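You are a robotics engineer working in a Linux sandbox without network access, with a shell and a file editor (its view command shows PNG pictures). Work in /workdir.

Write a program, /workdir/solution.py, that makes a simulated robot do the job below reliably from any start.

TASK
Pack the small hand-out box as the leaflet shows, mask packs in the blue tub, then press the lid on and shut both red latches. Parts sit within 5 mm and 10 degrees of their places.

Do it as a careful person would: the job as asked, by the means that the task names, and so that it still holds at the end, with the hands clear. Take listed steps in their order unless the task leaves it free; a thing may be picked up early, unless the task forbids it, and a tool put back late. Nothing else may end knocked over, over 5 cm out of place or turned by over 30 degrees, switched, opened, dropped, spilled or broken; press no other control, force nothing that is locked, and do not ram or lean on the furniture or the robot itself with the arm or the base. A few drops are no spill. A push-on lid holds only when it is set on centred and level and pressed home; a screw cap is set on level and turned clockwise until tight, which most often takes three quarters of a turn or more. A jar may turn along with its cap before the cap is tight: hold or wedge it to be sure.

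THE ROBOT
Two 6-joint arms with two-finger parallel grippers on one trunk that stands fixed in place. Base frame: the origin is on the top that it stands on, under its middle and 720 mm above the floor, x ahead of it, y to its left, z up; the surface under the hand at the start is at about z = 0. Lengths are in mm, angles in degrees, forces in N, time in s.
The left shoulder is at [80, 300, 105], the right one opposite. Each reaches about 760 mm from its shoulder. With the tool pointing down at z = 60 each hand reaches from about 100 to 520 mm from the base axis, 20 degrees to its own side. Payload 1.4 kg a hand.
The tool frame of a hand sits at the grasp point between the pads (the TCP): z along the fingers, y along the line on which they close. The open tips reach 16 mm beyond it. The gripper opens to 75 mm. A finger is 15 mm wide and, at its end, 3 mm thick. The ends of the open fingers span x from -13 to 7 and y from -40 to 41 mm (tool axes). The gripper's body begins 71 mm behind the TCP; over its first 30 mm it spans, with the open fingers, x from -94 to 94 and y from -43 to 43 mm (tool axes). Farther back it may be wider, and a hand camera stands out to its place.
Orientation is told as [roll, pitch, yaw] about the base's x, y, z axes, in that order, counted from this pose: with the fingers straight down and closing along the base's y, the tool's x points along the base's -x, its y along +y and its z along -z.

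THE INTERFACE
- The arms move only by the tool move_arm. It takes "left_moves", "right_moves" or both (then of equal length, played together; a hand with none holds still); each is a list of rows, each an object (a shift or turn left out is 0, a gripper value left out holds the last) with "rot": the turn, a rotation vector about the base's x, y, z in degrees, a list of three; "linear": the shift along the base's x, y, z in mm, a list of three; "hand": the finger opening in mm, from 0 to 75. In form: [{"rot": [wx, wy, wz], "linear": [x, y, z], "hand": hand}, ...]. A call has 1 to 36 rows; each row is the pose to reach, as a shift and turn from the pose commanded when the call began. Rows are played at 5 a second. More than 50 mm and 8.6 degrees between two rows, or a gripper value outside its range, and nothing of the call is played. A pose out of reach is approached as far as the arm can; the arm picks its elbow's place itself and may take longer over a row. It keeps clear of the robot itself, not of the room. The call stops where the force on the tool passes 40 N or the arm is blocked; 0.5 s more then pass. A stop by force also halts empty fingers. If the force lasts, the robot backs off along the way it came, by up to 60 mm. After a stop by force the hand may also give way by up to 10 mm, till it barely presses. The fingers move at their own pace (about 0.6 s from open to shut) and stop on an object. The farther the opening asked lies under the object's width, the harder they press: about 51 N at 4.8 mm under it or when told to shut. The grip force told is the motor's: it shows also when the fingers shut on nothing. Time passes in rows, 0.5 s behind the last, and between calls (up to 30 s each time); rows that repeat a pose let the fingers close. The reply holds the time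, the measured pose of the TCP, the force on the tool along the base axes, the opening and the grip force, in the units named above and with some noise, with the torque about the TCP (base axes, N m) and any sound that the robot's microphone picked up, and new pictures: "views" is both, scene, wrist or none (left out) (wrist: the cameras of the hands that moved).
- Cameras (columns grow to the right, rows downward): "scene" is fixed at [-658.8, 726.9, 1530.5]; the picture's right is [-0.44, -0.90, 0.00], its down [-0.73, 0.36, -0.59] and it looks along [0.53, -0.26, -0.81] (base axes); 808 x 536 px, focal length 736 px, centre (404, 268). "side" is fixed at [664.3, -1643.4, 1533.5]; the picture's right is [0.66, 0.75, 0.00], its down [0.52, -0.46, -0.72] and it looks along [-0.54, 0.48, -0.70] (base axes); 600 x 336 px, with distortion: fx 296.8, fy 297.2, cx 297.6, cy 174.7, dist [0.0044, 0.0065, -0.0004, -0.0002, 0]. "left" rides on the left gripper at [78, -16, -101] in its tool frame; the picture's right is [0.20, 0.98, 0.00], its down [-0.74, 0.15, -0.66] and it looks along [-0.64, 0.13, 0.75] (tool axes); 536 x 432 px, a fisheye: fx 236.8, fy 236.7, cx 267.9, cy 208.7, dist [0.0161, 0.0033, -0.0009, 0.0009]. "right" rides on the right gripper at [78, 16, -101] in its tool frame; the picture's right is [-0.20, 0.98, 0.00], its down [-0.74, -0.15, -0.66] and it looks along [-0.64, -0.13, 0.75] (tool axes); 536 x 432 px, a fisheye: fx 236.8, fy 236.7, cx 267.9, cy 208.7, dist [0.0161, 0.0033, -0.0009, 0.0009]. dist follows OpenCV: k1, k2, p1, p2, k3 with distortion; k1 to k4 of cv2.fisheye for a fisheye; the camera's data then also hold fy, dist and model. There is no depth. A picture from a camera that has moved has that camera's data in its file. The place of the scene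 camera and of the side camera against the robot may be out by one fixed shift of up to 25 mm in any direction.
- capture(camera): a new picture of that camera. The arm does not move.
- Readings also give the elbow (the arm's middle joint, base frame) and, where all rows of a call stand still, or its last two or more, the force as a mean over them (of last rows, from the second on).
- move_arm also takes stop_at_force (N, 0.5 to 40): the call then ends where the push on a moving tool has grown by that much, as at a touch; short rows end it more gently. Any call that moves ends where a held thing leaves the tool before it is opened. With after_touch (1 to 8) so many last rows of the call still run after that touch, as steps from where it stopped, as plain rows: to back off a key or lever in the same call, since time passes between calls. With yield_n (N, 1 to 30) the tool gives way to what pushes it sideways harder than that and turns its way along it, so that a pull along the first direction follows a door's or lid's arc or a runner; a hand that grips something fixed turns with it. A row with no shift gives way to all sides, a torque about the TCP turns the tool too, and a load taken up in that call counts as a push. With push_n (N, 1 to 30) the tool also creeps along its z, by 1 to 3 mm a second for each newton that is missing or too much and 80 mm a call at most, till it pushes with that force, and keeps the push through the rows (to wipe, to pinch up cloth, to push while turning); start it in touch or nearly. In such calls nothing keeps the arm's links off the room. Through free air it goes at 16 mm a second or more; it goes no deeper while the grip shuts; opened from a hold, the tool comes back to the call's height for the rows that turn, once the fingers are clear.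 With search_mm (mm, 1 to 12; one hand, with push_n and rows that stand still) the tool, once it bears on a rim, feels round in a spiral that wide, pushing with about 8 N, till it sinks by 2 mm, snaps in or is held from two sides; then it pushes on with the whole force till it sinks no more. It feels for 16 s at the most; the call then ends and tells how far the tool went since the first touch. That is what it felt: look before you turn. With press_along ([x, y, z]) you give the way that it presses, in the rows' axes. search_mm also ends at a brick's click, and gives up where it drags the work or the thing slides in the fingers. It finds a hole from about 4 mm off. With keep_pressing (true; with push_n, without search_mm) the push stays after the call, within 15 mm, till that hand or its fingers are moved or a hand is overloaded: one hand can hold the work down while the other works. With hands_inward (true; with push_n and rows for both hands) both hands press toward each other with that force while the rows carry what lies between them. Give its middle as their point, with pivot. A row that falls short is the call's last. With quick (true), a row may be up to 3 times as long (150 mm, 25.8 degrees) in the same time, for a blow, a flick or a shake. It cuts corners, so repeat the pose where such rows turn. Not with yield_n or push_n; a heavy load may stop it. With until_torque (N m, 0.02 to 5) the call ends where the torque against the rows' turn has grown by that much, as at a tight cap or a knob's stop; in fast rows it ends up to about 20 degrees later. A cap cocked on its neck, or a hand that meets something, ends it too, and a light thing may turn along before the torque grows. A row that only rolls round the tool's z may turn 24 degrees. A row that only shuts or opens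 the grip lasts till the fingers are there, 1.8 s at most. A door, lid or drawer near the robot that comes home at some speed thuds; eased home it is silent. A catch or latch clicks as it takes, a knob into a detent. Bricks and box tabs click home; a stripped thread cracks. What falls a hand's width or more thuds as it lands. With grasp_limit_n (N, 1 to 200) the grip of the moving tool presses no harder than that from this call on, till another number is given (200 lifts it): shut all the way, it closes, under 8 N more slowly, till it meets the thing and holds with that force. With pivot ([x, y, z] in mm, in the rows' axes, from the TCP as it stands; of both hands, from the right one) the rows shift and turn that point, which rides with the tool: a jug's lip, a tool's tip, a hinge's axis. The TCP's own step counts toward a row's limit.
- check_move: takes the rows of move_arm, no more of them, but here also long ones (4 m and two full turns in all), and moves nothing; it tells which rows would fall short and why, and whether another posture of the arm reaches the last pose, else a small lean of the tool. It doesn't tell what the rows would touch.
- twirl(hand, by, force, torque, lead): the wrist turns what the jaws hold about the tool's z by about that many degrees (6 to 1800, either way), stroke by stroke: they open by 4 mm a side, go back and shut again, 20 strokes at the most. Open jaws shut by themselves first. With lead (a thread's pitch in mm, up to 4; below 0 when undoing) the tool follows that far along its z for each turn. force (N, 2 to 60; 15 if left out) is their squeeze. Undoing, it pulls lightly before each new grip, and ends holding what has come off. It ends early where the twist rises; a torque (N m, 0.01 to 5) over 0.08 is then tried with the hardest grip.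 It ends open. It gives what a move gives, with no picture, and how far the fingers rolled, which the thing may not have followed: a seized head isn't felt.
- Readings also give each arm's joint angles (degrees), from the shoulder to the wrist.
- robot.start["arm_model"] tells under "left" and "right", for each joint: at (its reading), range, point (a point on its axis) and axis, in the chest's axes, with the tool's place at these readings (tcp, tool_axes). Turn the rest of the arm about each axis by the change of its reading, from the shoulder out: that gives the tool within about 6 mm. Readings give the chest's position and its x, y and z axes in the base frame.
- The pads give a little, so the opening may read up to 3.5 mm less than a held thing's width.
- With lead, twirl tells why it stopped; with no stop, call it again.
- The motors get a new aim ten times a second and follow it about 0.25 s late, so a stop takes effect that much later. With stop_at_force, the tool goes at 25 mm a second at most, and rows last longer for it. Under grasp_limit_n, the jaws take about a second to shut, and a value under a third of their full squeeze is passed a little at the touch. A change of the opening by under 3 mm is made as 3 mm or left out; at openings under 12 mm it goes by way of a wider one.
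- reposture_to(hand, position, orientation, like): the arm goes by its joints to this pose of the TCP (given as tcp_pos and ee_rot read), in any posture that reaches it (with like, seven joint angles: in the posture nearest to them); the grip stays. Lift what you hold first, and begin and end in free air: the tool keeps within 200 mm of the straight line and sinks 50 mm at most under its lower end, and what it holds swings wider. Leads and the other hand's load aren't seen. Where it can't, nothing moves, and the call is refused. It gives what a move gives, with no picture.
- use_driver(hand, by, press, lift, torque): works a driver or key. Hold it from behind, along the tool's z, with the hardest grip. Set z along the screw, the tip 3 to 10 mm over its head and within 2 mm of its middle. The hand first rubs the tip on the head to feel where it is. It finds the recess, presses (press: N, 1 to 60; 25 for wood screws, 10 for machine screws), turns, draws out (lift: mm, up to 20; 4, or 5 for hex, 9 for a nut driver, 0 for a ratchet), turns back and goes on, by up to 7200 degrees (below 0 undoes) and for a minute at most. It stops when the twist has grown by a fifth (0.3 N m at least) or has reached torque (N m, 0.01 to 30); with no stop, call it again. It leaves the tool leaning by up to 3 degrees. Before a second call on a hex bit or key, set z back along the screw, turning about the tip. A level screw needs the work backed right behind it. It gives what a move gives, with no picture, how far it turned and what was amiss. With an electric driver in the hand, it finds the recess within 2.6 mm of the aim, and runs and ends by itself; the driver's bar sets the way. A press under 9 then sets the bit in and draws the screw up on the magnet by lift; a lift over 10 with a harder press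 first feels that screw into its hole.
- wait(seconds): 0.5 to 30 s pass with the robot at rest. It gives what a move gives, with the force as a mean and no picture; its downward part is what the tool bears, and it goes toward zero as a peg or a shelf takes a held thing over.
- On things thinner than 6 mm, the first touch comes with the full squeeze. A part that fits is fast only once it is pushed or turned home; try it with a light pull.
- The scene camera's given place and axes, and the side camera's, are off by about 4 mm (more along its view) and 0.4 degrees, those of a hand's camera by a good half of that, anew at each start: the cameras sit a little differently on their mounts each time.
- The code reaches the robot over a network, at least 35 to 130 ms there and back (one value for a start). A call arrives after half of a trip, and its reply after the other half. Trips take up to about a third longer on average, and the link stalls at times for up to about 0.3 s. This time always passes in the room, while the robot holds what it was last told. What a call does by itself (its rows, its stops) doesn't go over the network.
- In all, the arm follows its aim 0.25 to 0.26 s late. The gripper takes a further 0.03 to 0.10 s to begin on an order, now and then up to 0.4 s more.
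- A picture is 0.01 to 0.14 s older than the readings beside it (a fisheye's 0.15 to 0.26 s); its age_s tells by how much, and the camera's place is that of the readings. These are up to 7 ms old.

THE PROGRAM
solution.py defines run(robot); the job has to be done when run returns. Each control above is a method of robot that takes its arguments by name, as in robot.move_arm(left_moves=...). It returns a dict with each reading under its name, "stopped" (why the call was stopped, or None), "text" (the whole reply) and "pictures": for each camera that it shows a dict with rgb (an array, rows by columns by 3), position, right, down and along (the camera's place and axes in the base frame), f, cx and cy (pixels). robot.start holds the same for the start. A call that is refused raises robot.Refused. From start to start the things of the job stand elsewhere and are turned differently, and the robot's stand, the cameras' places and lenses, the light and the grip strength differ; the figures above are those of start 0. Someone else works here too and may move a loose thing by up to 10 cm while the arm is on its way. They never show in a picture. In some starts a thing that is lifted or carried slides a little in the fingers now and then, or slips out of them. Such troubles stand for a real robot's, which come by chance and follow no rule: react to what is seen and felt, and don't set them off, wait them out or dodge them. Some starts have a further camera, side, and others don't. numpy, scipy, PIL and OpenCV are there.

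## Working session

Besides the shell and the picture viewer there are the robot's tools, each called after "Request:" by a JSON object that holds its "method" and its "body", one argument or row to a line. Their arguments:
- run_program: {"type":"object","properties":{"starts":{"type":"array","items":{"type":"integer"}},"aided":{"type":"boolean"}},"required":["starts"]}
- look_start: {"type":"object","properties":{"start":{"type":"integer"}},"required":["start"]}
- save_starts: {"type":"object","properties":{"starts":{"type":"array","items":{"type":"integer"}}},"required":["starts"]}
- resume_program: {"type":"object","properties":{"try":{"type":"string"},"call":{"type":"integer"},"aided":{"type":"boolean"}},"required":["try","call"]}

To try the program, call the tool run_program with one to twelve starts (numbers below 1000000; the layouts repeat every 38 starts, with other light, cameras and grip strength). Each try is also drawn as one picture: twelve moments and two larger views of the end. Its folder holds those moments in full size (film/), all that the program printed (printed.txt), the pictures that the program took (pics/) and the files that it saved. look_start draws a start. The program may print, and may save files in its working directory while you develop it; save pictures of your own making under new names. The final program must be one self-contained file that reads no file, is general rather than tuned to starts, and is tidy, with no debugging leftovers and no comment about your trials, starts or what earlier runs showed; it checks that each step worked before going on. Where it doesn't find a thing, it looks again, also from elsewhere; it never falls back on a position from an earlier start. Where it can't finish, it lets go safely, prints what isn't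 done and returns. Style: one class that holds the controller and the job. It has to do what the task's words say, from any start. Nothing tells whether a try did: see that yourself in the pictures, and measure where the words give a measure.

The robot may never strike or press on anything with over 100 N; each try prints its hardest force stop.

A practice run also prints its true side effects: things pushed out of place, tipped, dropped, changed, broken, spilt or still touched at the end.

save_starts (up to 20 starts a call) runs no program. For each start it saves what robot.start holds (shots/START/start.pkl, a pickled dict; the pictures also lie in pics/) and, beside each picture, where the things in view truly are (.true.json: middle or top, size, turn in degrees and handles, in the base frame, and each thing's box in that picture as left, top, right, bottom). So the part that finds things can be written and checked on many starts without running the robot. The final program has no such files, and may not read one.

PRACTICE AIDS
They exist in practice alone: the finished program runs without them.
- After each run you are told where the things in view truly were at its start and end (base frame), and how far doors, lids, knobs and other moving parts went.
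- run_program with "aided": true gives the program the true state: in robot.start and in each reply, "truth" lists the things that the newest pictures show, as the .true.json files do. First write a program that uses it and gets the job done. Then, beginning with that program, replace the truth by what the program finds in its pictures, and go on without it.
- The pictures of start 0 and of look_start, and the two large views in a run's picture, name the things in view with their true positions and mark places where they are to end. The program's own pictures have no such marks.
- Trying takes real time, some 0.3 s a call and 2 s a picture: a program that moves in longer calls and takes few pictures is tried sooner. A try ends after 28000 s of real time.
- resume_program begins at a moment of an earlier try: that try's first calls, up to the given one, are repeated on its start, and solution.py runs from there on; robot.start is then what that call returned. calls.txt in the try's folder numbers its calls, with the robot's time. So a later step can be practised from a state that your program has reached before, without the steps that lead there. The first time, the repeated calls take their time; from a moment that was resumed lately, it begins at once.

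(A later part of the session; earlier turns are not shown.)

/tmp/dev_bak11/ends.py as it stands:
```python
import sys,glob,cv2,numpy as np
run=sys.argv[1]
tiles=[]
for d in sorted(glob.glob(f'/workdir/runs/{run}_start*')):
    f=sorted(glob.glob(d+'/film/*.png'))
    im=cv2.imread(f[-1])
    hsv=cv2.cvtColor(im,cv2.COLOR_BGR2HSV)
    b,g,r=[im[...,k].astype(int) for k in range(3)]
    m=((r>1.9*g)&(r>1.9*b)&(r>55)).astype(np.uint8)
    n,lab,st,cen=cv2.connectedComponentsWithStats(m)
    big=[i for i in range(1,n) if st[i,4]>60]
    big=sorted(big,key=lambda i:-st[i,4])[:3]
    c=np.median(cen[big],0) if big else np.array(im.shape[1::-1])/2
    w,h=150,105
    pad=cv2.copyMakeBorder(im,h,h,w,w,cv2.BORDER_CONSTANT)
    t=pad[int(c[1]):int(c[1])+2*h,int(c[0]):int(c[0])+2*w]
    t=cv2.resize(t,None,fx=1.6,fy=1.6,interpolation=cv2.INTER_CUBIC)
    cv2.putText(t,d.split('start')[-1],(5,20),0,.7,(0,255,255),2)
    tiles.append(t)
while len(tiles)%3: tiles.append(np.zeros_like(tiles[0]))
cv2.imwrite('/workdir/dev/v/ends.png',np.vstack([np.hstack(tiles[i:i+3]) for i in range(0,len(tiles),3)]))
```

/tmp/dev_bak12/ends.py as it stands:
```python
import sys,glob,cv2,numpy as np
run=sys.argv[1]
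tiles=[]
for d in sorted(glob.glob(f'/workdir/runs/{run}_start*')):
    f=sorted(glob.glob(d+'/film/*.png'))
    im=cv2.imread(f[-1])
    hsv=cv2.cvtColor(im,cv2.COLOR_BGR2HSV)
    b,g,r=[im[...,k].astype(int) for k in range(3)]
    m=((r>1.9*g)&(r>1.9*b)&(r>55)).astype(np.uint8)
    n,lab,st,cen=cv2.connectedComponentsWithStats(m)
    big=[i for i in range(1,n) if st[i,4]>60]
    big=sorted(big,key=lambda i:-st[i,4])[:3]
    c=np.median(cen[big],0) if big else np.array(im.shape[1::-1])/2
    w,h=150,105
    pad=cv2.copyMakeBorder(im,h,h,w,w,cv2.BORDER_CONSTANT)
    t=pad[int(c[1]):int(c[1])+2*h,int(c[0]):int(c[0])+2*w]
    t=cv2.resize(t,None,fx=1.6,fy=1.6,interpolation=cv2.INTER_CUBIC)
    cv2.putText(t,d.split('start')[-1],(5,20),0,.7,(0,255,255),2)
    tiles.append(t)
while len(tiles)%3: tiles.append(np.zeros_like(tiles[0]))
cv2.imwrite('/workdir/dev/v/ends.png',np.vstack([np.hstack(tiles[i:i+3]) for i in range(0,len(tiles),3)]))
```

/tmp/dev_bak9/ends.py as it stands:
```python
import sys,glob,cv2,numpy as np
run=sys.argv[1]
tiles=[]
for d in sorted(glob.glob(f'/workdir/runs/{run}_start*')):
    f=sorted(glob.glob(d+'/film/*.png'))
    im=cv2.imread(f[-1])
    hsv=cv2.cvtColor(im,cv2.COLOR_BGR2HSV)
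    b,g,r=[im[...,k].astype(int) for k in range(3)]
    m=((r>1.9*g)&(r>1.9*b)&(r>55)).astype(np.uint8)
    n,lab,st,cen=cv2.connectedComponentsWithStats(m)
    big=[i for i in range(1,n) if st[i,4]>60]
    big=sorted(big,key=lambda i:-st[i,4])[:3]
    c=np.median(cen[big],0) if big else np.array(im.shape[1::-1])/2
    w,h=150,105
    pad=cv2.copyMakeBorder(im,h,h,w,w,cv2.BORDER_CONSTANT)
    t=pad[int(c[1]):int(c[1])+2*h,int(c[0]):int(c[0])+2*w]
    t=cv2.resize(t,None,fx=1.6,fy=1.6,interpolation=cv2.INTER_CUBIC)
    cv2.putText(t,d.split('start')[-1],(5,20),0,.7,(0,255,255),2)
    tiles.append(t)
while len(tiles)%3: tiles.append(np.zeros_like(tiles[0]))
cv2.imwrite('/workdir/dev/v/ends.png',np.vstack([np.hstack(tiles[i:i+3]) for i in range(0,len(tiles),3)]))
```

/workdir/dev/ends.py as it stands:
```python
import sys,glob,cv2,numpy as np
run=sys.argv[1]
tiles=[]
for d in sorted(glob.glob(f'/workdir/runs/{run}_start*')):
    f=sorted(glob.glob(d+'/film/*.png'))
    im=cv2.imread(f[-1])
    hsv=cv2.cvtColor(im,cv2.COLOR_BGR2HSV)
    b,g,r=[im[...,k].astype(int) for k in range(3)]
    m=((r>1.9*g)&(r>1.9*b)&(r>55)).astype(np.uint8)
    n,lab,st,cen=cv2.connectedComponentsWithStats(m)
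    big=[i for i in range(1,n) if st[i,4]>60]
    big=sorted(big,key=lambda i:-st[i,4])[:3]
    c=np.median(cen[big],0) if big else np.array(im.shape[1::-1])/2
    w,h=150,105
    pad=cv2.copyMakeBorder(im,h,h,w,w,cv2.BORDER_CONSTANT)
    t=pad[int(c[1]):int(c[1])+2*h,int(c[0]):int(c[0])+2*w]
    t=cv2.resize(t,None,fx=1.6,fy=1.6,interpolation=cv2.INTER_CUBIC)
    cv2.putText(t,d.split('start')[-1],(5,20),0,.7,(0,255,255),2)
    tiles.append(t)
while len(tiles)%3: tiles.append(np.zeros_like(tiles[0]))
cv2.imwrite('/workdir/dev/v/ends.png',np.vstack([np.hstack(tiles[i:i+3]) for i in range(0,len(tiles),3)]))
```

Request:
{"method": "run_program", "body": {
  "starts": [177,178,179,180,181,182,183,184,185,186]
}}

```text
start 177: the program ran to its end; ended at 1123 s after 378 calls; force stops 0; side effects: none; picture: runs/055_start177/film.png
truly, at the start (base frame, mm): hand-out box middle [255.0, -111.0, 38.0], turned 177.0 degrees; mask tub middle [544.0, -31.0, 22.0], turned 175.0 degrees; face mask pack middle [427.0, 121.0, 28.0], turned -20.0 degrees; pocket wipes pack middle [488.0, -536.0, 28.0], turned -37.0 degrees; pocket gel bottle middle [534.0, -280.0, 33.0], turned 12.0 degrees; face mask pack middle [189.0, 130.0, 28.0], turned -86.0 degrees; pocket wipes pack middle [399.0, -305.0, 28.0], turned 97.0 degrees; pocket gel bottle middle [128.0, -484.0, 33.0], turned -154.0 degrees; face mask pack middle [275.0, 159.0, 28.0], turned 110.0 degrees; pocket wipes pack middle [495.0, -199.0, 28.0], turned 174.0 degrees; pocket gel bottle middle [468.0, -321.0, 33.0], turned 62.0 degrees; face mask pack middle [243.0, 274.0, 28.0], turned -126.0 degrees; pocket wipes pack middle [365.0, -465.0, 28.0], turned 72.0 degrees; pocket gel bottle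 middle [466.0, -617.0, 33.0], turned -137.0 degrees; face mask pack middle [162.0, 402.0, 28.0], turned -137.0 degrees; pocket wipes pack middle [231.0, -624.0, 28.0], turned 167.0 degrees
truly, at the end (base frame, mm): hand-out box middle [253.0, -113.0, 38.0], turned 167.0 degrees; mask tub middle [333.0, -131.0, 26.0], turned 167.0 degrees; face mask pack middle [339.0, -98.0, 36.0], turned -13.0 degrees; pocket wipes pack middle [207.0, -173.0, 32.0], turned -12.0 degrees; pocket gel bottle middle [159.0, -56.0, 37.0], turned 92.0 degrees; face mask pack middle [325.0, -165.0, 36.0], turned 168.0 degrees; pocket wipes pack middle [229.0, -73.0, 32.0], turned 168.0 degrees; pocket gel bottle middle [136.0, -157.0, 37.0], turned -91.0 degrees; face mask pack middle [335.0, -132.0, 36.0], turned -12.0 degrees; pocket wipes pack middle [222.0, -107.0, 32.0], turned 168.0 degrees; pocket gel bottle middle [144.0, -124.0, 37.0], turned 138.0 degrees; face mask pack middle [347.0, -64.0, 36.0], turned 167.0 degrees; pocket wipes pack middle [237.0, -40.0, 32.0], turned 168.0 degrees; pocket gel bottle middle [166.0, -23.0, 37.0], turned -12.0 degrees; face mask pack middle [317.0, -198.0, 36.0], turned -13.0 degrees; pocket wipes pack middle [213.0, -140.0, 32.0], turned 168.0 degrees
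Setback: a mask slipped out of the fingers
Setback: a wipes would not go in
Setback: a lid slipped out of the fingers
The box is packed and shut.

start 178: the program ran to its end; ended at 507 s after 169 calls; force stops 0; side effects: none; picture: runs/055_start178/film.png
truly, at the start (base frame, mm): hand-out box middle [310.0, 71.0, 38.0], turned -103.0 degrees; mask tub middle [566.0, 160.0, 22.0], turned 32.0 degrees; face mask pack middle [382.0, 356.0, 28.0], turned 119.0 degrees; pocket wipes pack middle [196.0, -269.0, 28.0], turned 88.0 degrees; pocket gel bottle middle [322.0, -336.0, 33.0], turned 36.0 degrees; face mask pack middle [237.0, 310.0, 28.0], turned -172.0 degrees; pocket wipes pack middle [250.0, -177.0, 28.0], turned -168.0 degrees; pocket gel bottle middle [488.0, -49.0, 33.0], turned -29.0 degrees; face mask pack middle [176.0, 434.0, 28.0], turned 23.0 degrees; pocket wipes pack middle [331.0, -255.0, 28.0], turned -18.0 degrees; pocket gel bottle middle [539.0, -407.0, 33.0], turned 101.0 degrees; face mask pack middle [463.0, 638.0, 28.0], turned -164.0 degrees; pocket wipes pack middle [450.0, -249.0, 28.0], turned -81.0 degrees; pocket gel bottle middle [500.0, -106.0, 33.0], turned 66.0 degrees; face mask pack middle [369.0, 517.0, 28.0], turned -14.0 degrees; pocket wipes pack middle [298.0, -426.0, 28.0], turned 58.0 degrees
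truly, at the end (base frame, mm): hand-out box middle [317.0, 67.0, 38.0], turned -104.0 degrees; mask tub middle [205.0, 560.0, 22.0], turned 119.0 degrees; face mask pack middle [382.0, 356.0, 28.0], turned 119.0 degrees; pocket wipes pack middle [196.0, -269.0, 28.0], turned 88.0 degrees; pocket gel bottle middle [322.0, -336.0, 33.0], turned 36.0 degrees; face mask pack middle [237.0, 310.0, 28.0], turned -172.0 degrees; pocket wipes pack middle [250.0, -177.0, 28.0], turned -168.0 degrees; pocket gel bottle middle [488.0, -49.0, 33.0], turned -29.0 degrees; face mask pack middle [176.0, 434.0, 28.0], turned 23.0 degrees; pocket wipes pack middle [331.0, -255.0, 28.0], turned -18.0 degrees; pocket gel bottle middle [539.0, -407.0, 33.0], turned 101.0 degrees; face mask pack middle [463.0, 638.0, 28.0], turned -164.0 degrees; pocket wipes pack middle [450.0, -249.0, 28.0], turned -81.0 degrees; pocket gel bottle middle [500.0, -106.0, 33.0], turned 66.0 degrees; face mask pack middle [369.0, 517.0, 28.0], turned -15.0 degrees; pocket wipes pack middle [298.0, -426.0, 28.0], turned 58.0 degrees
Setback: a tub would not go in
Setback: a tub would not go in
Setback: a tub would not go in
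Setback: a tub would not go in
Setback: a tub would not go in
Setback: a tub would not go in
Setback: a tub would not go in
Not done: tub, mask, mask, mask, mask, mask, wipes, wipes, wipes, wipes, wipes, bottle, bottle, bottle, bottle, bottle, lid, latch, latch

start 179: the program ran to its end; ended at 958 s after 328 calls; force stops 0; side effects: none; picture: runs/055_start179/film.png
truly, at the start (base frame, mm): hand-out box middle [318.0, 226.0, 38.0], turned -89.0 degrees; mask tub middle [522.0, 267.0, 22.0], turned -5.0 degrees; face mask pack middle [340.0, 436.0, 28.0], turned -3.0 degrees; pocket wipes pack middle [472.0, 10.0, 28.0], turned -87.0 degrees; pocket gel bottle middle [511.0, -84.0, 33.0], turned 23.0 degrees; face mask pack middle [384.0, 675.0, 28.0], turned -148.0 degrees; pocket wipes pack middle [259.0, -54.0, 28.0], turned 40.0 degrees; pocket gel bottle middle [407.0, -224.0, 33.0], turned 59.0 degrees; face mask pack middle [191.0, 686.0, 28.0], turned 158.0 degrees; pocket wipes pack middle [389.0, -129.0, 28.0], turned -34.0 degrees; pocket gel bottle middle [251.0, -160.0, 33.0], turned 25.0 degrees; face mask pack middle [483.0, 435.0, 28.0], turned 11.0 degrees; pocket wipes pack middle [500.0, -313.0, 28.0], turned -77.0 degrees; pocket gel bottle middle [345.0, -44.0, 33.0], turned -147.0 degrees; face mask pack middle [123.0, 488.0, 28.0], turned -97.0 degrees; pocket wipes pack middle [283.0, -294.0, 28.0], turned -113.0 degrees
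truly, at the end (base frame, mm): hand-out box middle [317.0, 220.0, 38.0], turned -88.0 degrees; mask tub middle [312.0, 299.0, 26.0], turned 91.0 degrees; face mask pack middle [243.0, 298.0, 36.0], turned -89.0 degrees; pocket wipes pack middle [318.0, 188.0, 32.0], turned -88.0 degrees; pocket gel bottle middle [388.0, 119.0, 37.0], turned 70.0 degrees; face mask pack middle [379.0, 301.0, 36.0], turned 91.0 degrees; pocket wipes pack middle [283.0, 187.0, 32.0], turned 92.0 degrees; pocket gel bottle middle [251.0, 113.0, 37.0], turned 138.0 degrees; face mask pack middle [277.0, 298.0, 36.0], turned -89.0 degrees; pocket wipes pack middle [351.0, 189.0, 32.0], turned -88.0 degrees; pocket gel bottle middle [354.0, 119.0, 37.0], turned 89.0 degrees; face mask pack middle [345.0, 300.0, 36.0], turned -89.0 degrees; pocket wipes pack middle [385.0, 190.0, 32.0], turned 92.0 degrees; pocket gel bottle middle [285.0, 116.0, 37.0], turned 172.0 degrees; face mask pack middle [311.0, 297.0, 36.0], turned 91.0 degrees; pocket wipes pack middle [250.0, 184.0, 32.0], turned -88.0 degrees
The box is packed and shut.

start 180: the program ran to its end; ended at 873 s after 300 calls; force stops 0; side effects: none; picture: runs/055_start180/film.png
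truly, at the start (base frame, mm): hand-out box middle [224.0, 83.0, 38.0], turned 87.0 degrees; mask tub middle [512.0, 179.0, 22.0], turned 14.0 degrees; face mask pack middle [243.0, 356.0, 28.0], turned -74.0 degrees; pocket wipes pack middle [498.0, -126.0, 28.0], turned 93.0 degrees; pocket gel bottle middle [275.0, -139.0, 33.0], turned 172.0 degrees; face mask pack middle [239.0, 432.0, 28.0], turned 0.0 degrees; pocket wipes pack middle [339.0, -391.0, 28.0], turned -114.0 degrees; pocket gel bottle middle [437.0, 28.0, 33.0], turned -170.0 degrees; face mask pack middle [195.0, 576.0, 28.0], turned -14.0 degrees; pocket wipes pack middle [410.0, -333.0, 28.0], turned -98.0 degrees; pocket gel bottle middle [442.0, -146.0, 33.0], turned 41.0 degrees; face mask pack middle [118.0, 421.0, 28.0], turned -56.0 degrees; pocket wipes pack middle [270.0, -246.0, 28.0], turned 167.0 degrees; pocket gel bottle middle [333.0, -182.0, 33.0], turned -96.0 degrees; face mask pack middle [200.0, 660.0, 28.0], turned -159.0 degrees; pocket wipes pack middle [175.0, -338.0, 28.0], turned 42.0 degrees
truly, at the end (base frame, mm): hand-out box middle [219.0, 68.0, 38.0], turned 88.0 degrees; mask tub middle [214.0, -13.0, 26.0], turned -93.0 degrees; face mask pack middle [145.0, -9.0, 36.0], turned 87.0 degrees; pocket wipes pack middle [254.0, 98.0, 32.0], turned 88.0 degrees; pocket gel bottle middle [292.0, 168.0, 37.0], turned -131.0 degrees; face mask pack middle [281.0, -17.0, 36.0], turned -93.0 degrees; pocket wipes pack middle [221.0, 99.0, 32.0], turned -92.0 degrees; pocket gel bottle middle [224.0, 170.0, 37.0], turned 129.0 degrees; face mask pack middle [248.0, -15.0, 36.0], turned -92.0 degrees; pocket wipes pack middle [152.0, 102.0, 32.0], turned -93.0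 degrees; pocket gel bottle middle [155.0, 173.0, 37.0], turned 105.0 degrees; face mask pack middle [213.0, -13.0, 36.0], turned 87.0 degrees; pocket wipes pack middle [186.0, 101.0, 32.0], turned -92.0 degrees; pocket gel bottle middle [189.0, 171.0, 37.0], turned -54.0 degrees; face mask pack middle [180.0, -13.0, 36.0], turned 88.0 degrees; pocket wipes pack middle [288.0, 96.0, 32.0], turned 88.0 degrees
The box is packed and shut.

start 181: the program ran to its end; ended at 944 s after 317 calls; force stops 0; side effects: none; picture: runs/055_start181/film.png
truly, at the start (base frame, mm): hand-out box middle [260.0, 90.0, 38.0], turned 92.0 degrees; mask tub middle [537.0, 124.0, 22.0], turned 41.0 degrees; face mask pack middle [337.0, 308.0, 28.0], turned -161.0 degrees; pocket wipes pack middle [249.0, -438.0, 28.0], turned 7.0 degrees; pocket gel bottle middle [449.0, -104.0, 33.0], turned -111.0 degrees; face mask pack middle [329.0, 368.0, 28.0], turned -11.0 degrees; pocket wipes pack middle [380.0, -159.0, 28.0], turned 65.0 degrees; pocket gel bottle middle [447.0, -232.0, 33.0], turned 139.0 degrees; face mask pack middle [250.0, 445.0, 28.0], turned 15.0 degrees; pocket wipes pack middle [369.0, -362.0, 28.0], turned -32.0 degrees; pocket gel bottle middle [524.0, -303.0, 33.0], turned 140.0 degrees; face mask pack middle [258.0, 530.0, 28.0], turned 16.0 degrees; pocket wipes pack middle [179.0, -149.0, 28.0], turned -49.0 degrees; pocket gel bottle middle [260.0, -158.0, 33.0], turned -27.0 degrees; face mask pack middle [334.0, 631.0, 28.0], turned 141.0 degrees; pocket wipes pack middle [169.0, -340.0, 28.0], turned -113.0 degrees
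truly, at the end (base frame, mm): hand-out box middle [257.0, 86.0, 38.0], turned 91.0 degrees; mask tub middle [258.0, 4.0, 26.0], turned 92.0 degrees; face mask pack middle [223.0, 2.0, 36.0], turned 92.0 degrees; pocket wipes pack middle [189.0, 115.0, 32.0], turned 91.0 degrees; pocket gel bottle middle [187.0, 188.0, 37.0], turned -45.0 degrees; face mask pack middle [258.0, 4.0, 36.0], turned -88.0 degrees; pocket wipes pack middle [292.0, 118.0, 32.0], turned 91.0 degrees; pocket gel bottle middle [256.0, 190.0, 37.0], turned -152.0 degrees; face mask pack middle [291.0, 4.0, 36.0], turned -88.0 degrees; pocket wipes pack middle [257.0, 117.0, 32.0], turned 91.0 degrees; pocket gel bottle middle [324.0, 191.0, 37.0], turned -138.0 degrees; face mask pack middle [189.0, 2.0, 36.0], turned -88.0 degrees; pocket wipes pack middle [223.0, 116.0, 32.0], turned -88.0 degrees; pocket gel bottle middle [290.0, 188.0, 37.0], turned -50.0 degrees; face mask pack middle [326.0, 6.0, 36.0], turned 92.0 degrees; pocket wipes pack middle [325.0, 118.0, 32.0], turned -88.0 degrees
Setback: a tub slipped out of the fingers
Setback: a wipes slipped out of the fingers
The box is packed and shut.

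start 182: the program ran to its end; ended at 869 s after 307 calls; force stops 0; side effects: none; picture: runs/055_start182/film.png
truly, at the start (base frame, mm): hand-out box middle [286.0, 101.0, 38.0], turned -89.0 degrees; mask tub middle [527.0, 132.0, 22.0], turned 28.0 degrees; face mask pack middle [388.0, 320.0, 28.0], turned 170.0 degrees; pocket wipes pack middle [507.0, -113.0, 28.0], turned 84.0 degrees; pocket gel bottle middle [509.0, -233.0, 33.0], turned 169.0 degrees; face mask pack middle [326.0, 382.0, 28.0], turned 5.0 degrees; pocket wipes pack middle [408.0, -136.0, 28.0], turned -93.0 degrees; pocket gel bottle middle [145.0, -110.0, 33.0], turned 150.0 degrees; face mask pack middle [245.0, 337.0, 28.0], turned -7.0 degrees; pocket wipes pack middle [516.0, -408.0, 28.0], turned 40.0 degrees; pocket gel bottle middle [415.0, -258.0, 33.0], turned -65.0 degrees; face mask pack middle [181.0, 500.0, 28.0], turned 57.0 degrees; pocket wipes pack middle [311.0, -316.0, 28.0], turned 10.0 degrees; pocket gel bottle middle [456.0, -309.0, 33.0], turned 165.0 degrees; face mask pack middle [350.0, 575.0, 28.0], turned 41.0 degrees; pocket wipes pack middle [267.0, -464.0, 28.0], turned 31.0 degrees
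truly, at the end (base frame, mm): hand-out box middle [286.0, 103.0, 38.0], turned -87.0 degrees; mask tub middle [281.0, 182.0, 26.0], turned 93.0 degrees; face mask pack middle [314.0, 183.0, 36.0], turned 93.0 degrees; pocket wipes pack middle [355.0, 75.0, 32.0], turned 93.0 degrees; pocket gel bottle middle [324.0, 3.0, 37.0], turned -104.0 degrees; face mask pack middle [280.0, 182.0, 36.0], turned -87.0 degrees; pocket wipes pack middle [287.0, 72.0, 32.0], turned -87.0 degrees; pocket gel bottle middle [257.0, -2.0, 37.0], turned 137.0 degrees; face mask pack middle [212.0, 179.0, 36.0], turned -87.0 degrees; pocket wipes pack middle [321.0, 74.0, 32.0], turned 93.0 degrees; pocket gel bottle middle [222.0, -1.0, 37.0], turned 28.0 degrees; face mask pack middle [246.0, 181.0, 36.0], turned -87.0 degrees; pocket wipes pack middle [253.0, 68.0, 32.0], turned 92.0 degrees; pocket gel bottle middle [290.0, 1.0, 37.0], turned -105.0 degrees; face mask pack middle [348.0, 183.0, 36.0], turned -87.0 degrees; pocket wipes pack middle [218.0, 67.0, 32.0], turned 93.0 degrees
The box is packed and shut.

start 183: the program ran to its end; ended at 863 s after 292 calls; force stops 0; side effects: none; picture: runs/055_start183/film.png
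truly, at the start (base frame, mm): hand-out box middle [233.0, 59.0, 38.0], turned 85.0 degrees; mask tub middle [605.0, 182.0, 22.0], turned 128.0 degrees; face mask pack middle [395.0, 357.0, 28.0], turned -12.0 degrees; pocket wipes pack middle [356.0, -359.0, 28.0], turned -79.0 degrees; pocket gel bottle middle [407.0, 17.0, 33.0], turned -161.0 degrees; face mask pack middle [251.0, 283.0, 28.0], turned -8.0 degrees; pocket wipes pack middle [439.0, -288.0, 28.0], turned 72.0 degrees; pocket gel bottle middle [232.0, -307.0, 33.0], turned 39.0 degrees; face mask pack middle [229.0, 370.0, 28.0], turned 83.0 degrees; pocket wipes pack middle [530.0, -342.0, 28.0], turned -74.0 degrees; pocket gel bottle middle [396.0, -38.0, 33.0], turned -9.0 degrees; face mask pack middle [369.0, 433.0, 28.0], turned 170.0 degrees; pocket wipes pack middle [438.0, -445.0, 28.0], turned 59.0 degrees; pocket gel bottle middle [471.0, -4.0, 33.0], turned -50.0 degrees; face mask pack middle [276.0, 549.0, 28.0], turned -19.0 degrees; pocket wipes pack middle [387.0, -190.0, 28.0], turned 1.0 degrees
truly, at the end (base frame, mm): hand-out box middle [230.0, 56.0, 38.0], turned 85.0 degrees; mask tub middle [222.0, -24.0, 26.0], turned 85.0 degrees; face mask pack middle [188.0, -23.0, 36.0], turned -94.0 degrees; pocket wipes pack middle [232.0, 87.0, 32.0], turned 85.0 degrees; pocket gel bottle middle [171.0, 163.0, 37.0], turned 148.0 degrees; face mask pack middle [289.0, -30.0, 36.0], turned -94.0 degrees; pocket wipes pack middle [267.0, 84.0, 32.0], turned 85.0 degrees; pocket gel bottle middle [307.0, 154.0, 37.0], turned 173.0 degrees; face mask pack middle [255.0, -27.0, 36.0], turned -95.0 degrees; pocket wipes pack middle [300.0, 81.0, 32.0], turned 85.0 degrees;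 pocket gel bottle middle [206.0, 161.0, 37.0], turned -54.0 degrees; face mask pack middle [222.0, -24.0, 36.0], turned 86.0 degrees; pocket wipes pack middle [165.0, 93.0, 32.0], turned 84.0 degrees; pocket gel bottle middle [240.0, 159.0, 37.0], turned -27.0 degrees; face mask pack middle [155.0, -19.0, 36.0], turned -94.0 degrees; pocket wipes pack middle [199.0, 91.0, 32.0], turned 85.0 degrees
The box is packed and shut.

start 184: the program ran to its end; ended at 485 s after 130 calls; force stops 0; side effects: none; picture: runs/055_start184/film.png
truly, at the start (base frame, mm): hand-out box middle [255.0, 134.0, 38.0], turned 87.0 degrees; mask tub middle [549.0, 328.0, 22.0], turned 21.0 degrees; face mask pack middle [164.0, 336.0, 28.0], turned 0.0 degrees; pocket wipes pack middle [466.0, -91.0, 28.0], turned -74.0 degrees; pocket gel bottle middle [416.0, -294.0, 33.0], turned -131.0 degrees; face mask pack middle [133.0, 431.0, 28.0], turned 153.0 degrees; pocket wipes pack middle [262.0, -74.0, 28.0], turned 3.0 degrees; pocket gel bottle middle [553.0, 143.0, 33.0], turned -27.0 degrees; face mask pack middle [204.0, 542.0, 28.0], turned -35.0 degrees; pocket wipes pack middle [132.0, -108.0, 28.0], turned 25.0 degrees; pocket gel bottle middle [449.0, -193.0, 33.0], turned -29.0 degrees; face mask pack middle [306.0, 400.0, 28.0], turned -14.0 degrees; pocket wipes pack middle [349.0, -380.0, 28.0], turned 61.0 degrees; pocket gel bottle middle [317.0, -128.0, 33.0], turned -89.0 degrees; face mask pack middle [186.0, 685.0, 28.0], turned -88.0 degrees; pocket wipes pack middle [344.0, -214.0, 28.0], turned 87.0 degrees
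truly, at the end (base frame, mm): hand-out box middle [255.0, 134.0, 38.0], turned 87.0 degrees; mask tub middle [249.0, 53.0, 26.0], turned -93.0 degrees; face mask pack middle [167.0, 350.0, 9.0], turned 3.0 degrees; pocket wipes pack middle [466.0, -91.0, 28.0], turned -74.0 degrees; pocket gel bottle middle [416.0, -294.0, 33.0], turned -131.0 degrees; face mask pack middle [180.0, 58.0, 36.0], turned 88.0 degrees; pocket wipes pack middle [262.0, -74.0, 28.0], turned 3.0 degrees; pocket gel bottle middle [553.0, 143.0, 33.0], turned -27.0 degrees; face mask pack middle [282.0, 50.0, 36.0], turned 87.0 degrees; pocket wipes pack middle [132.0, -108.0, 28.0], turned 25.0 degrees; pocket gel bottle middle [449.0, -193.0, 33.0], turned -29.0 degrees; face mask pack middle [214.0, 53.0, 36.0], turned -92.0 degrees; pocket wipes pack middle [349.0, -380.0, 28.0], turned 61.0 degrees; pocket gel bottle middle [317.0, -128.0, 33.0], turned -89.0 degrees; face mask pack middle [248.0, 53.0, 36.0], turned 88.0 degrees; pocket wipes pack middle [344.0, -214.0, 28.0], turned 87.0 degrees
Setback: a mask slipped out of the fingers
Setback: a mask is out of reach
Setback: a mask is out of reach
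Setback: a mask is out of reach
Setback: a mask is out of reach
Setback: a mask is out of reach
Setback: a mask is out of reach
Setback: a mask is out of reach
Setback: a mask is out of reach
Setback: a mask is out of reach
Setback: a mask is out of reach
Setback: a mask is out of reach
Setback: a mask is out of reach
Setback: a mask is out of reach
Setback: a mask is out of reach
Not done: mask, wipes, wipes, wipes, wipes, wipes, bottle, bottle, bottle, bottle, bottle, lid, latch, latch

start 185: the program ran to its end; ended at 958 s after 325 calls; force stops 0; side effects: none; picture: runs/055_start185/film.png
truly, at the start (base frame, mm): hand-out box middle [332.0, 191.0, 38.0], turned -92.0 degrees; mask tub middle [623.0, 301.0, 22.0], turned -87.0 degrees; face mask pack middle [428.0, 486.0, 28.0], turned -127.0 degrees; pocket wipes pack middle [336.0, -28.0, 28.0], turned -6.0 degrees; pocket gel bottle middle [444.0, -72.0, 33.0], turned -65.0 degrees; face mask pack middle [250.0, 529.0, 28.0], turned 163.0 degrees; pocket wipes pack middle [394.0, -133.0, 28.0], turned 163.0 degrees; pocket gel bottle middle [641.0, 70.0, 33.0], turned 179.0 degrees; face mask pack middle [508.0, 396.0, 28.0], turned -175.0 degrees; pocket wipes pack middle [213.0, -284.0, 28.0], turned 22.0 degrees; pocket gel bottle middle [230.0, -41.0, 33.0], turned 42.0 degrees; face mask pack middle [375.0, 681.0, 28.0], turned -72.0 degrees; pocket wipes pack middle [156.0, -112.0, 28.0], turned -158.0 degrees; pocket gel bottle middle [517.0, -125.0, 33.0], turned 127.0 degrees; face mask pack middle [183.0, 646.0, 28.0], turned 2.0 degrees; pocket wipes pack middle [413.0, -310.0, 28.0], turned -15.0 degrees
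truly, at the end (base frame, mm): hand-out box middle [235.0, 184.0, 38.0], turned -92.0 degrees; mask tub middle [237.0, 263.0, 26.0], turned -93.0 degrees; face mask pack middle [236.0, 263.0, 36.0], turned 87.0 degrees; pocket wipes pack middle [200.0, 152.0, 32.0], turned -92.0 degrees; pocket gel bottle middle [231.0, 81.0, 37.0], turned -5.0 degrees; face mask pack middle [270.0, 261.0, 36.0], turned 87.0 degrees; pocket wipes pack middle [167.0, 152.0, 32.0], turned -93.0 degrees; pocket gel bottle middle [299.0, 77.0, 37.0], turned 115.0 degrees; face mask pack middle [202.0, 265.0, 36.0], turned 87.0 degrees; pocket wipes pack middle [303.0, 149.0, 32.0], turned 88.0 degrees; pocket gel bottle middle [197.0, 83.0, 37.0], turned 7.0 degrees; face mask pack middle [168.0, 267.0, 36.0], turned 88.0 degrees; pocket wipes pack middle [268.0, 151.0, 32.0], turned 87.0 degrees; pocket gel bottle middle [162.0, 83.0, 37.0], turned -174.0 degrees; face mask pack middle [305.0, 260.0, 36.0], turned -93.0 degrees; pocket wipes pack middle [233.0, 149.0, 32.0], turned 88.0 degrees
The box is packed and shut.

start 186: the program ran to its end; ended at 1097 s after 384 calls; force stops 0; side effects: none; picture: runs/055_start186/film.png
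truly, at the start (base frame, mm): hand-out box middle [259.0, -59.0, 38.0], turned -176.0 degrees; mask tub middle [587.0, 96.0, 22.0], turned -97.0 degrees; face mask pack middle [380.0, 203.0, 28.0], turned -78.0 degrees; pocket wipes pack middle [341.0, -257.0, 28.0], turned 5.0 degrees; pocket gel bottle middle [518.0, -47.0, 33.0], turned 44.0 degrees; face mask pack middle [420.0, 113.0, 28.0], turned 5.0 degrees; pocket wipes pack middle [489.0, -226.0, 28.0], turned 94.0 degrees; pocket gel bottle middle [507.0, -379.0, 33.0], turned 57.0 degrees; face mask pack middle [205.0, 128.0, 28.0], turned 32.0 degrees; pocket wipes pack middle [262.0, -340.0, 28.0], turned 0.0 degrees; pocket gel bottle middle [604.0, -75.0, 33.0], turned 141.0 degrees; face mask pack middle [232.0, 307.0, 28.0], turned -26.0 degrees; pocket wipes pack middle [340.0, -461.0, 28.0], turned -30.0 degrees; pocket gel bottle middle [440.0, -472.0, 33.0], turned -65.0 degrees; face mask pack middle [385.0, 514.0, 28.0], turned 0.0 degrees; pocket wipes pack middle [224.0, -245.0, 28.0], turned -93.0 degrees
truly, at the end (base frame, mm): hand-out box middle [257.0, -59.0, 38.0], turned -176.0 degrees; mask tub middle [338.0, -55.0, 26.0], turned 5.0 degrees; face mask pack middle [334.0, 13.0, 36.0], turned 5.0 degrees; pocket wipes pack middle [226.0, -96.0, 32.0], turned 4.0 degrees; pocket gel bottle middle [157.0, -101.0, 37.0], turned 31.0 degrees; face mask pack middle [335.0, -20.0, 36.0], turned 5.0 degrees; pocket wipes pack middle [230.0, -130.0, 32.0], turned 4.0 degrees; pocket gel bottle middle [152.0, -67.0, 37.0], turned 163.0 degrees; face mask pack middle [340.0, -90.0, 36.0], turned 5.0 degrees; pocket wipes pack middle [225.0, -62.0, 32.0], turned 4.0 degrees; pocket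 gel bottle middle [157.0, -134.0, 37.0], turned -135.0 degrees; face mask pack middle [343.0, -123.0, 36.0], turned -175.0 degrees; pocket wipes pack middle [219.0, 7.0, 32.0], turned -176.0 degrees; pocket gel bottle middle [148.0, 1.0, 37.0], turned -44.0 degrees; face mask pack middle [340.0, -55.0, 36.0], turned 5.0 degrees; pocket wipes pack middle [222.0, -28.0, 32.0], turned -176.0 degrees
Setback: a wipes slipped out of the fingers
The box is packed and shut.
```

```bash
cd /workdir; cat runs/055_start178/printed.txt; wc -l runs/055_start178/calls.txt; ls runs/055_start178 runs/055_start178/pics | head -120; cd dev; python3 ends.py 055
```

```text
Setback: a tub would not go in
Setback: a tub would not go in
Setback: a tub would not go in
Setback: a tub would not go in
Setback: a tub would not go in
Setback: a tub would not go in
Setback: a tub would not go in
Not done: tub, mask, mask, mask, mask, mask, wipes, wipes, wipes, wipes, wipes, bottle, bottle, bottle, bottle, bottle, lid, latch, latch
169 runs/055_start178/calls.txt
runs/055_start178:
calls.txt
film
film.png
pics
printed.txt
solution.py

runs/055_start178/pics:
000_left.json
000_left.png
000_right.json
000_right.png
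000_scene.json
000_scene.png
000_side.json
000_side.png
002_left.json
002_left.png
004_left.json
004_left.png
005_left.json
005_left.png
007_left.json
007_left.png
008_left.json
008_left.png
010_left.json
010_left.png
011_left.json
011_left.png
013_left.json
013_left.png
014_left.json
014_left.png
017_right.json
017_right.png
019_right.json
019_right.png
020_right.json
020_right.png
022_right.json
022_right.png
023_right.json
023_right.png
025_right.json
025_right.png
026_right.json
026_right.png
028_right.json
028_right.png
031_left.json
031_left.png
033_left.json
033_left.png
044_left.json
044_left.png
045_left.json
045_left.png
052_left.json
052_left.png
054_left.json
054_left.png
063_left.json
063_left.png
066_left.json
066_left.png
072_left.json
072_left.png
073_left.json
073_left.png
075_left.json
075_left.png
080_left.json
080_left.png
081_left.json
081_left.png
087_left.json
087_left.png
090_left.json
090_left.png
095_left.json
095_left.png
097_left.json
097_left.png
098_left.json
098_left.png
103_left.json
103_left.png
104_left.json
104_left.png
111_left.json
111_left.png
114_left.json
114_left.png
117_left.json
117_left.png
118_left.json
118_left.png
120_left.json
120_left.png
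124_left.json
124_left.png
126_left.json
126_left.png
134_left.json
134_left.png
136_left.json
136_left.png
142_left.json
142_left.png
143_left.json
143_left.png
144_left.json
144_left.png
149_left.json
149_left.png
150_left.json
150_left.png
158_left.json
```

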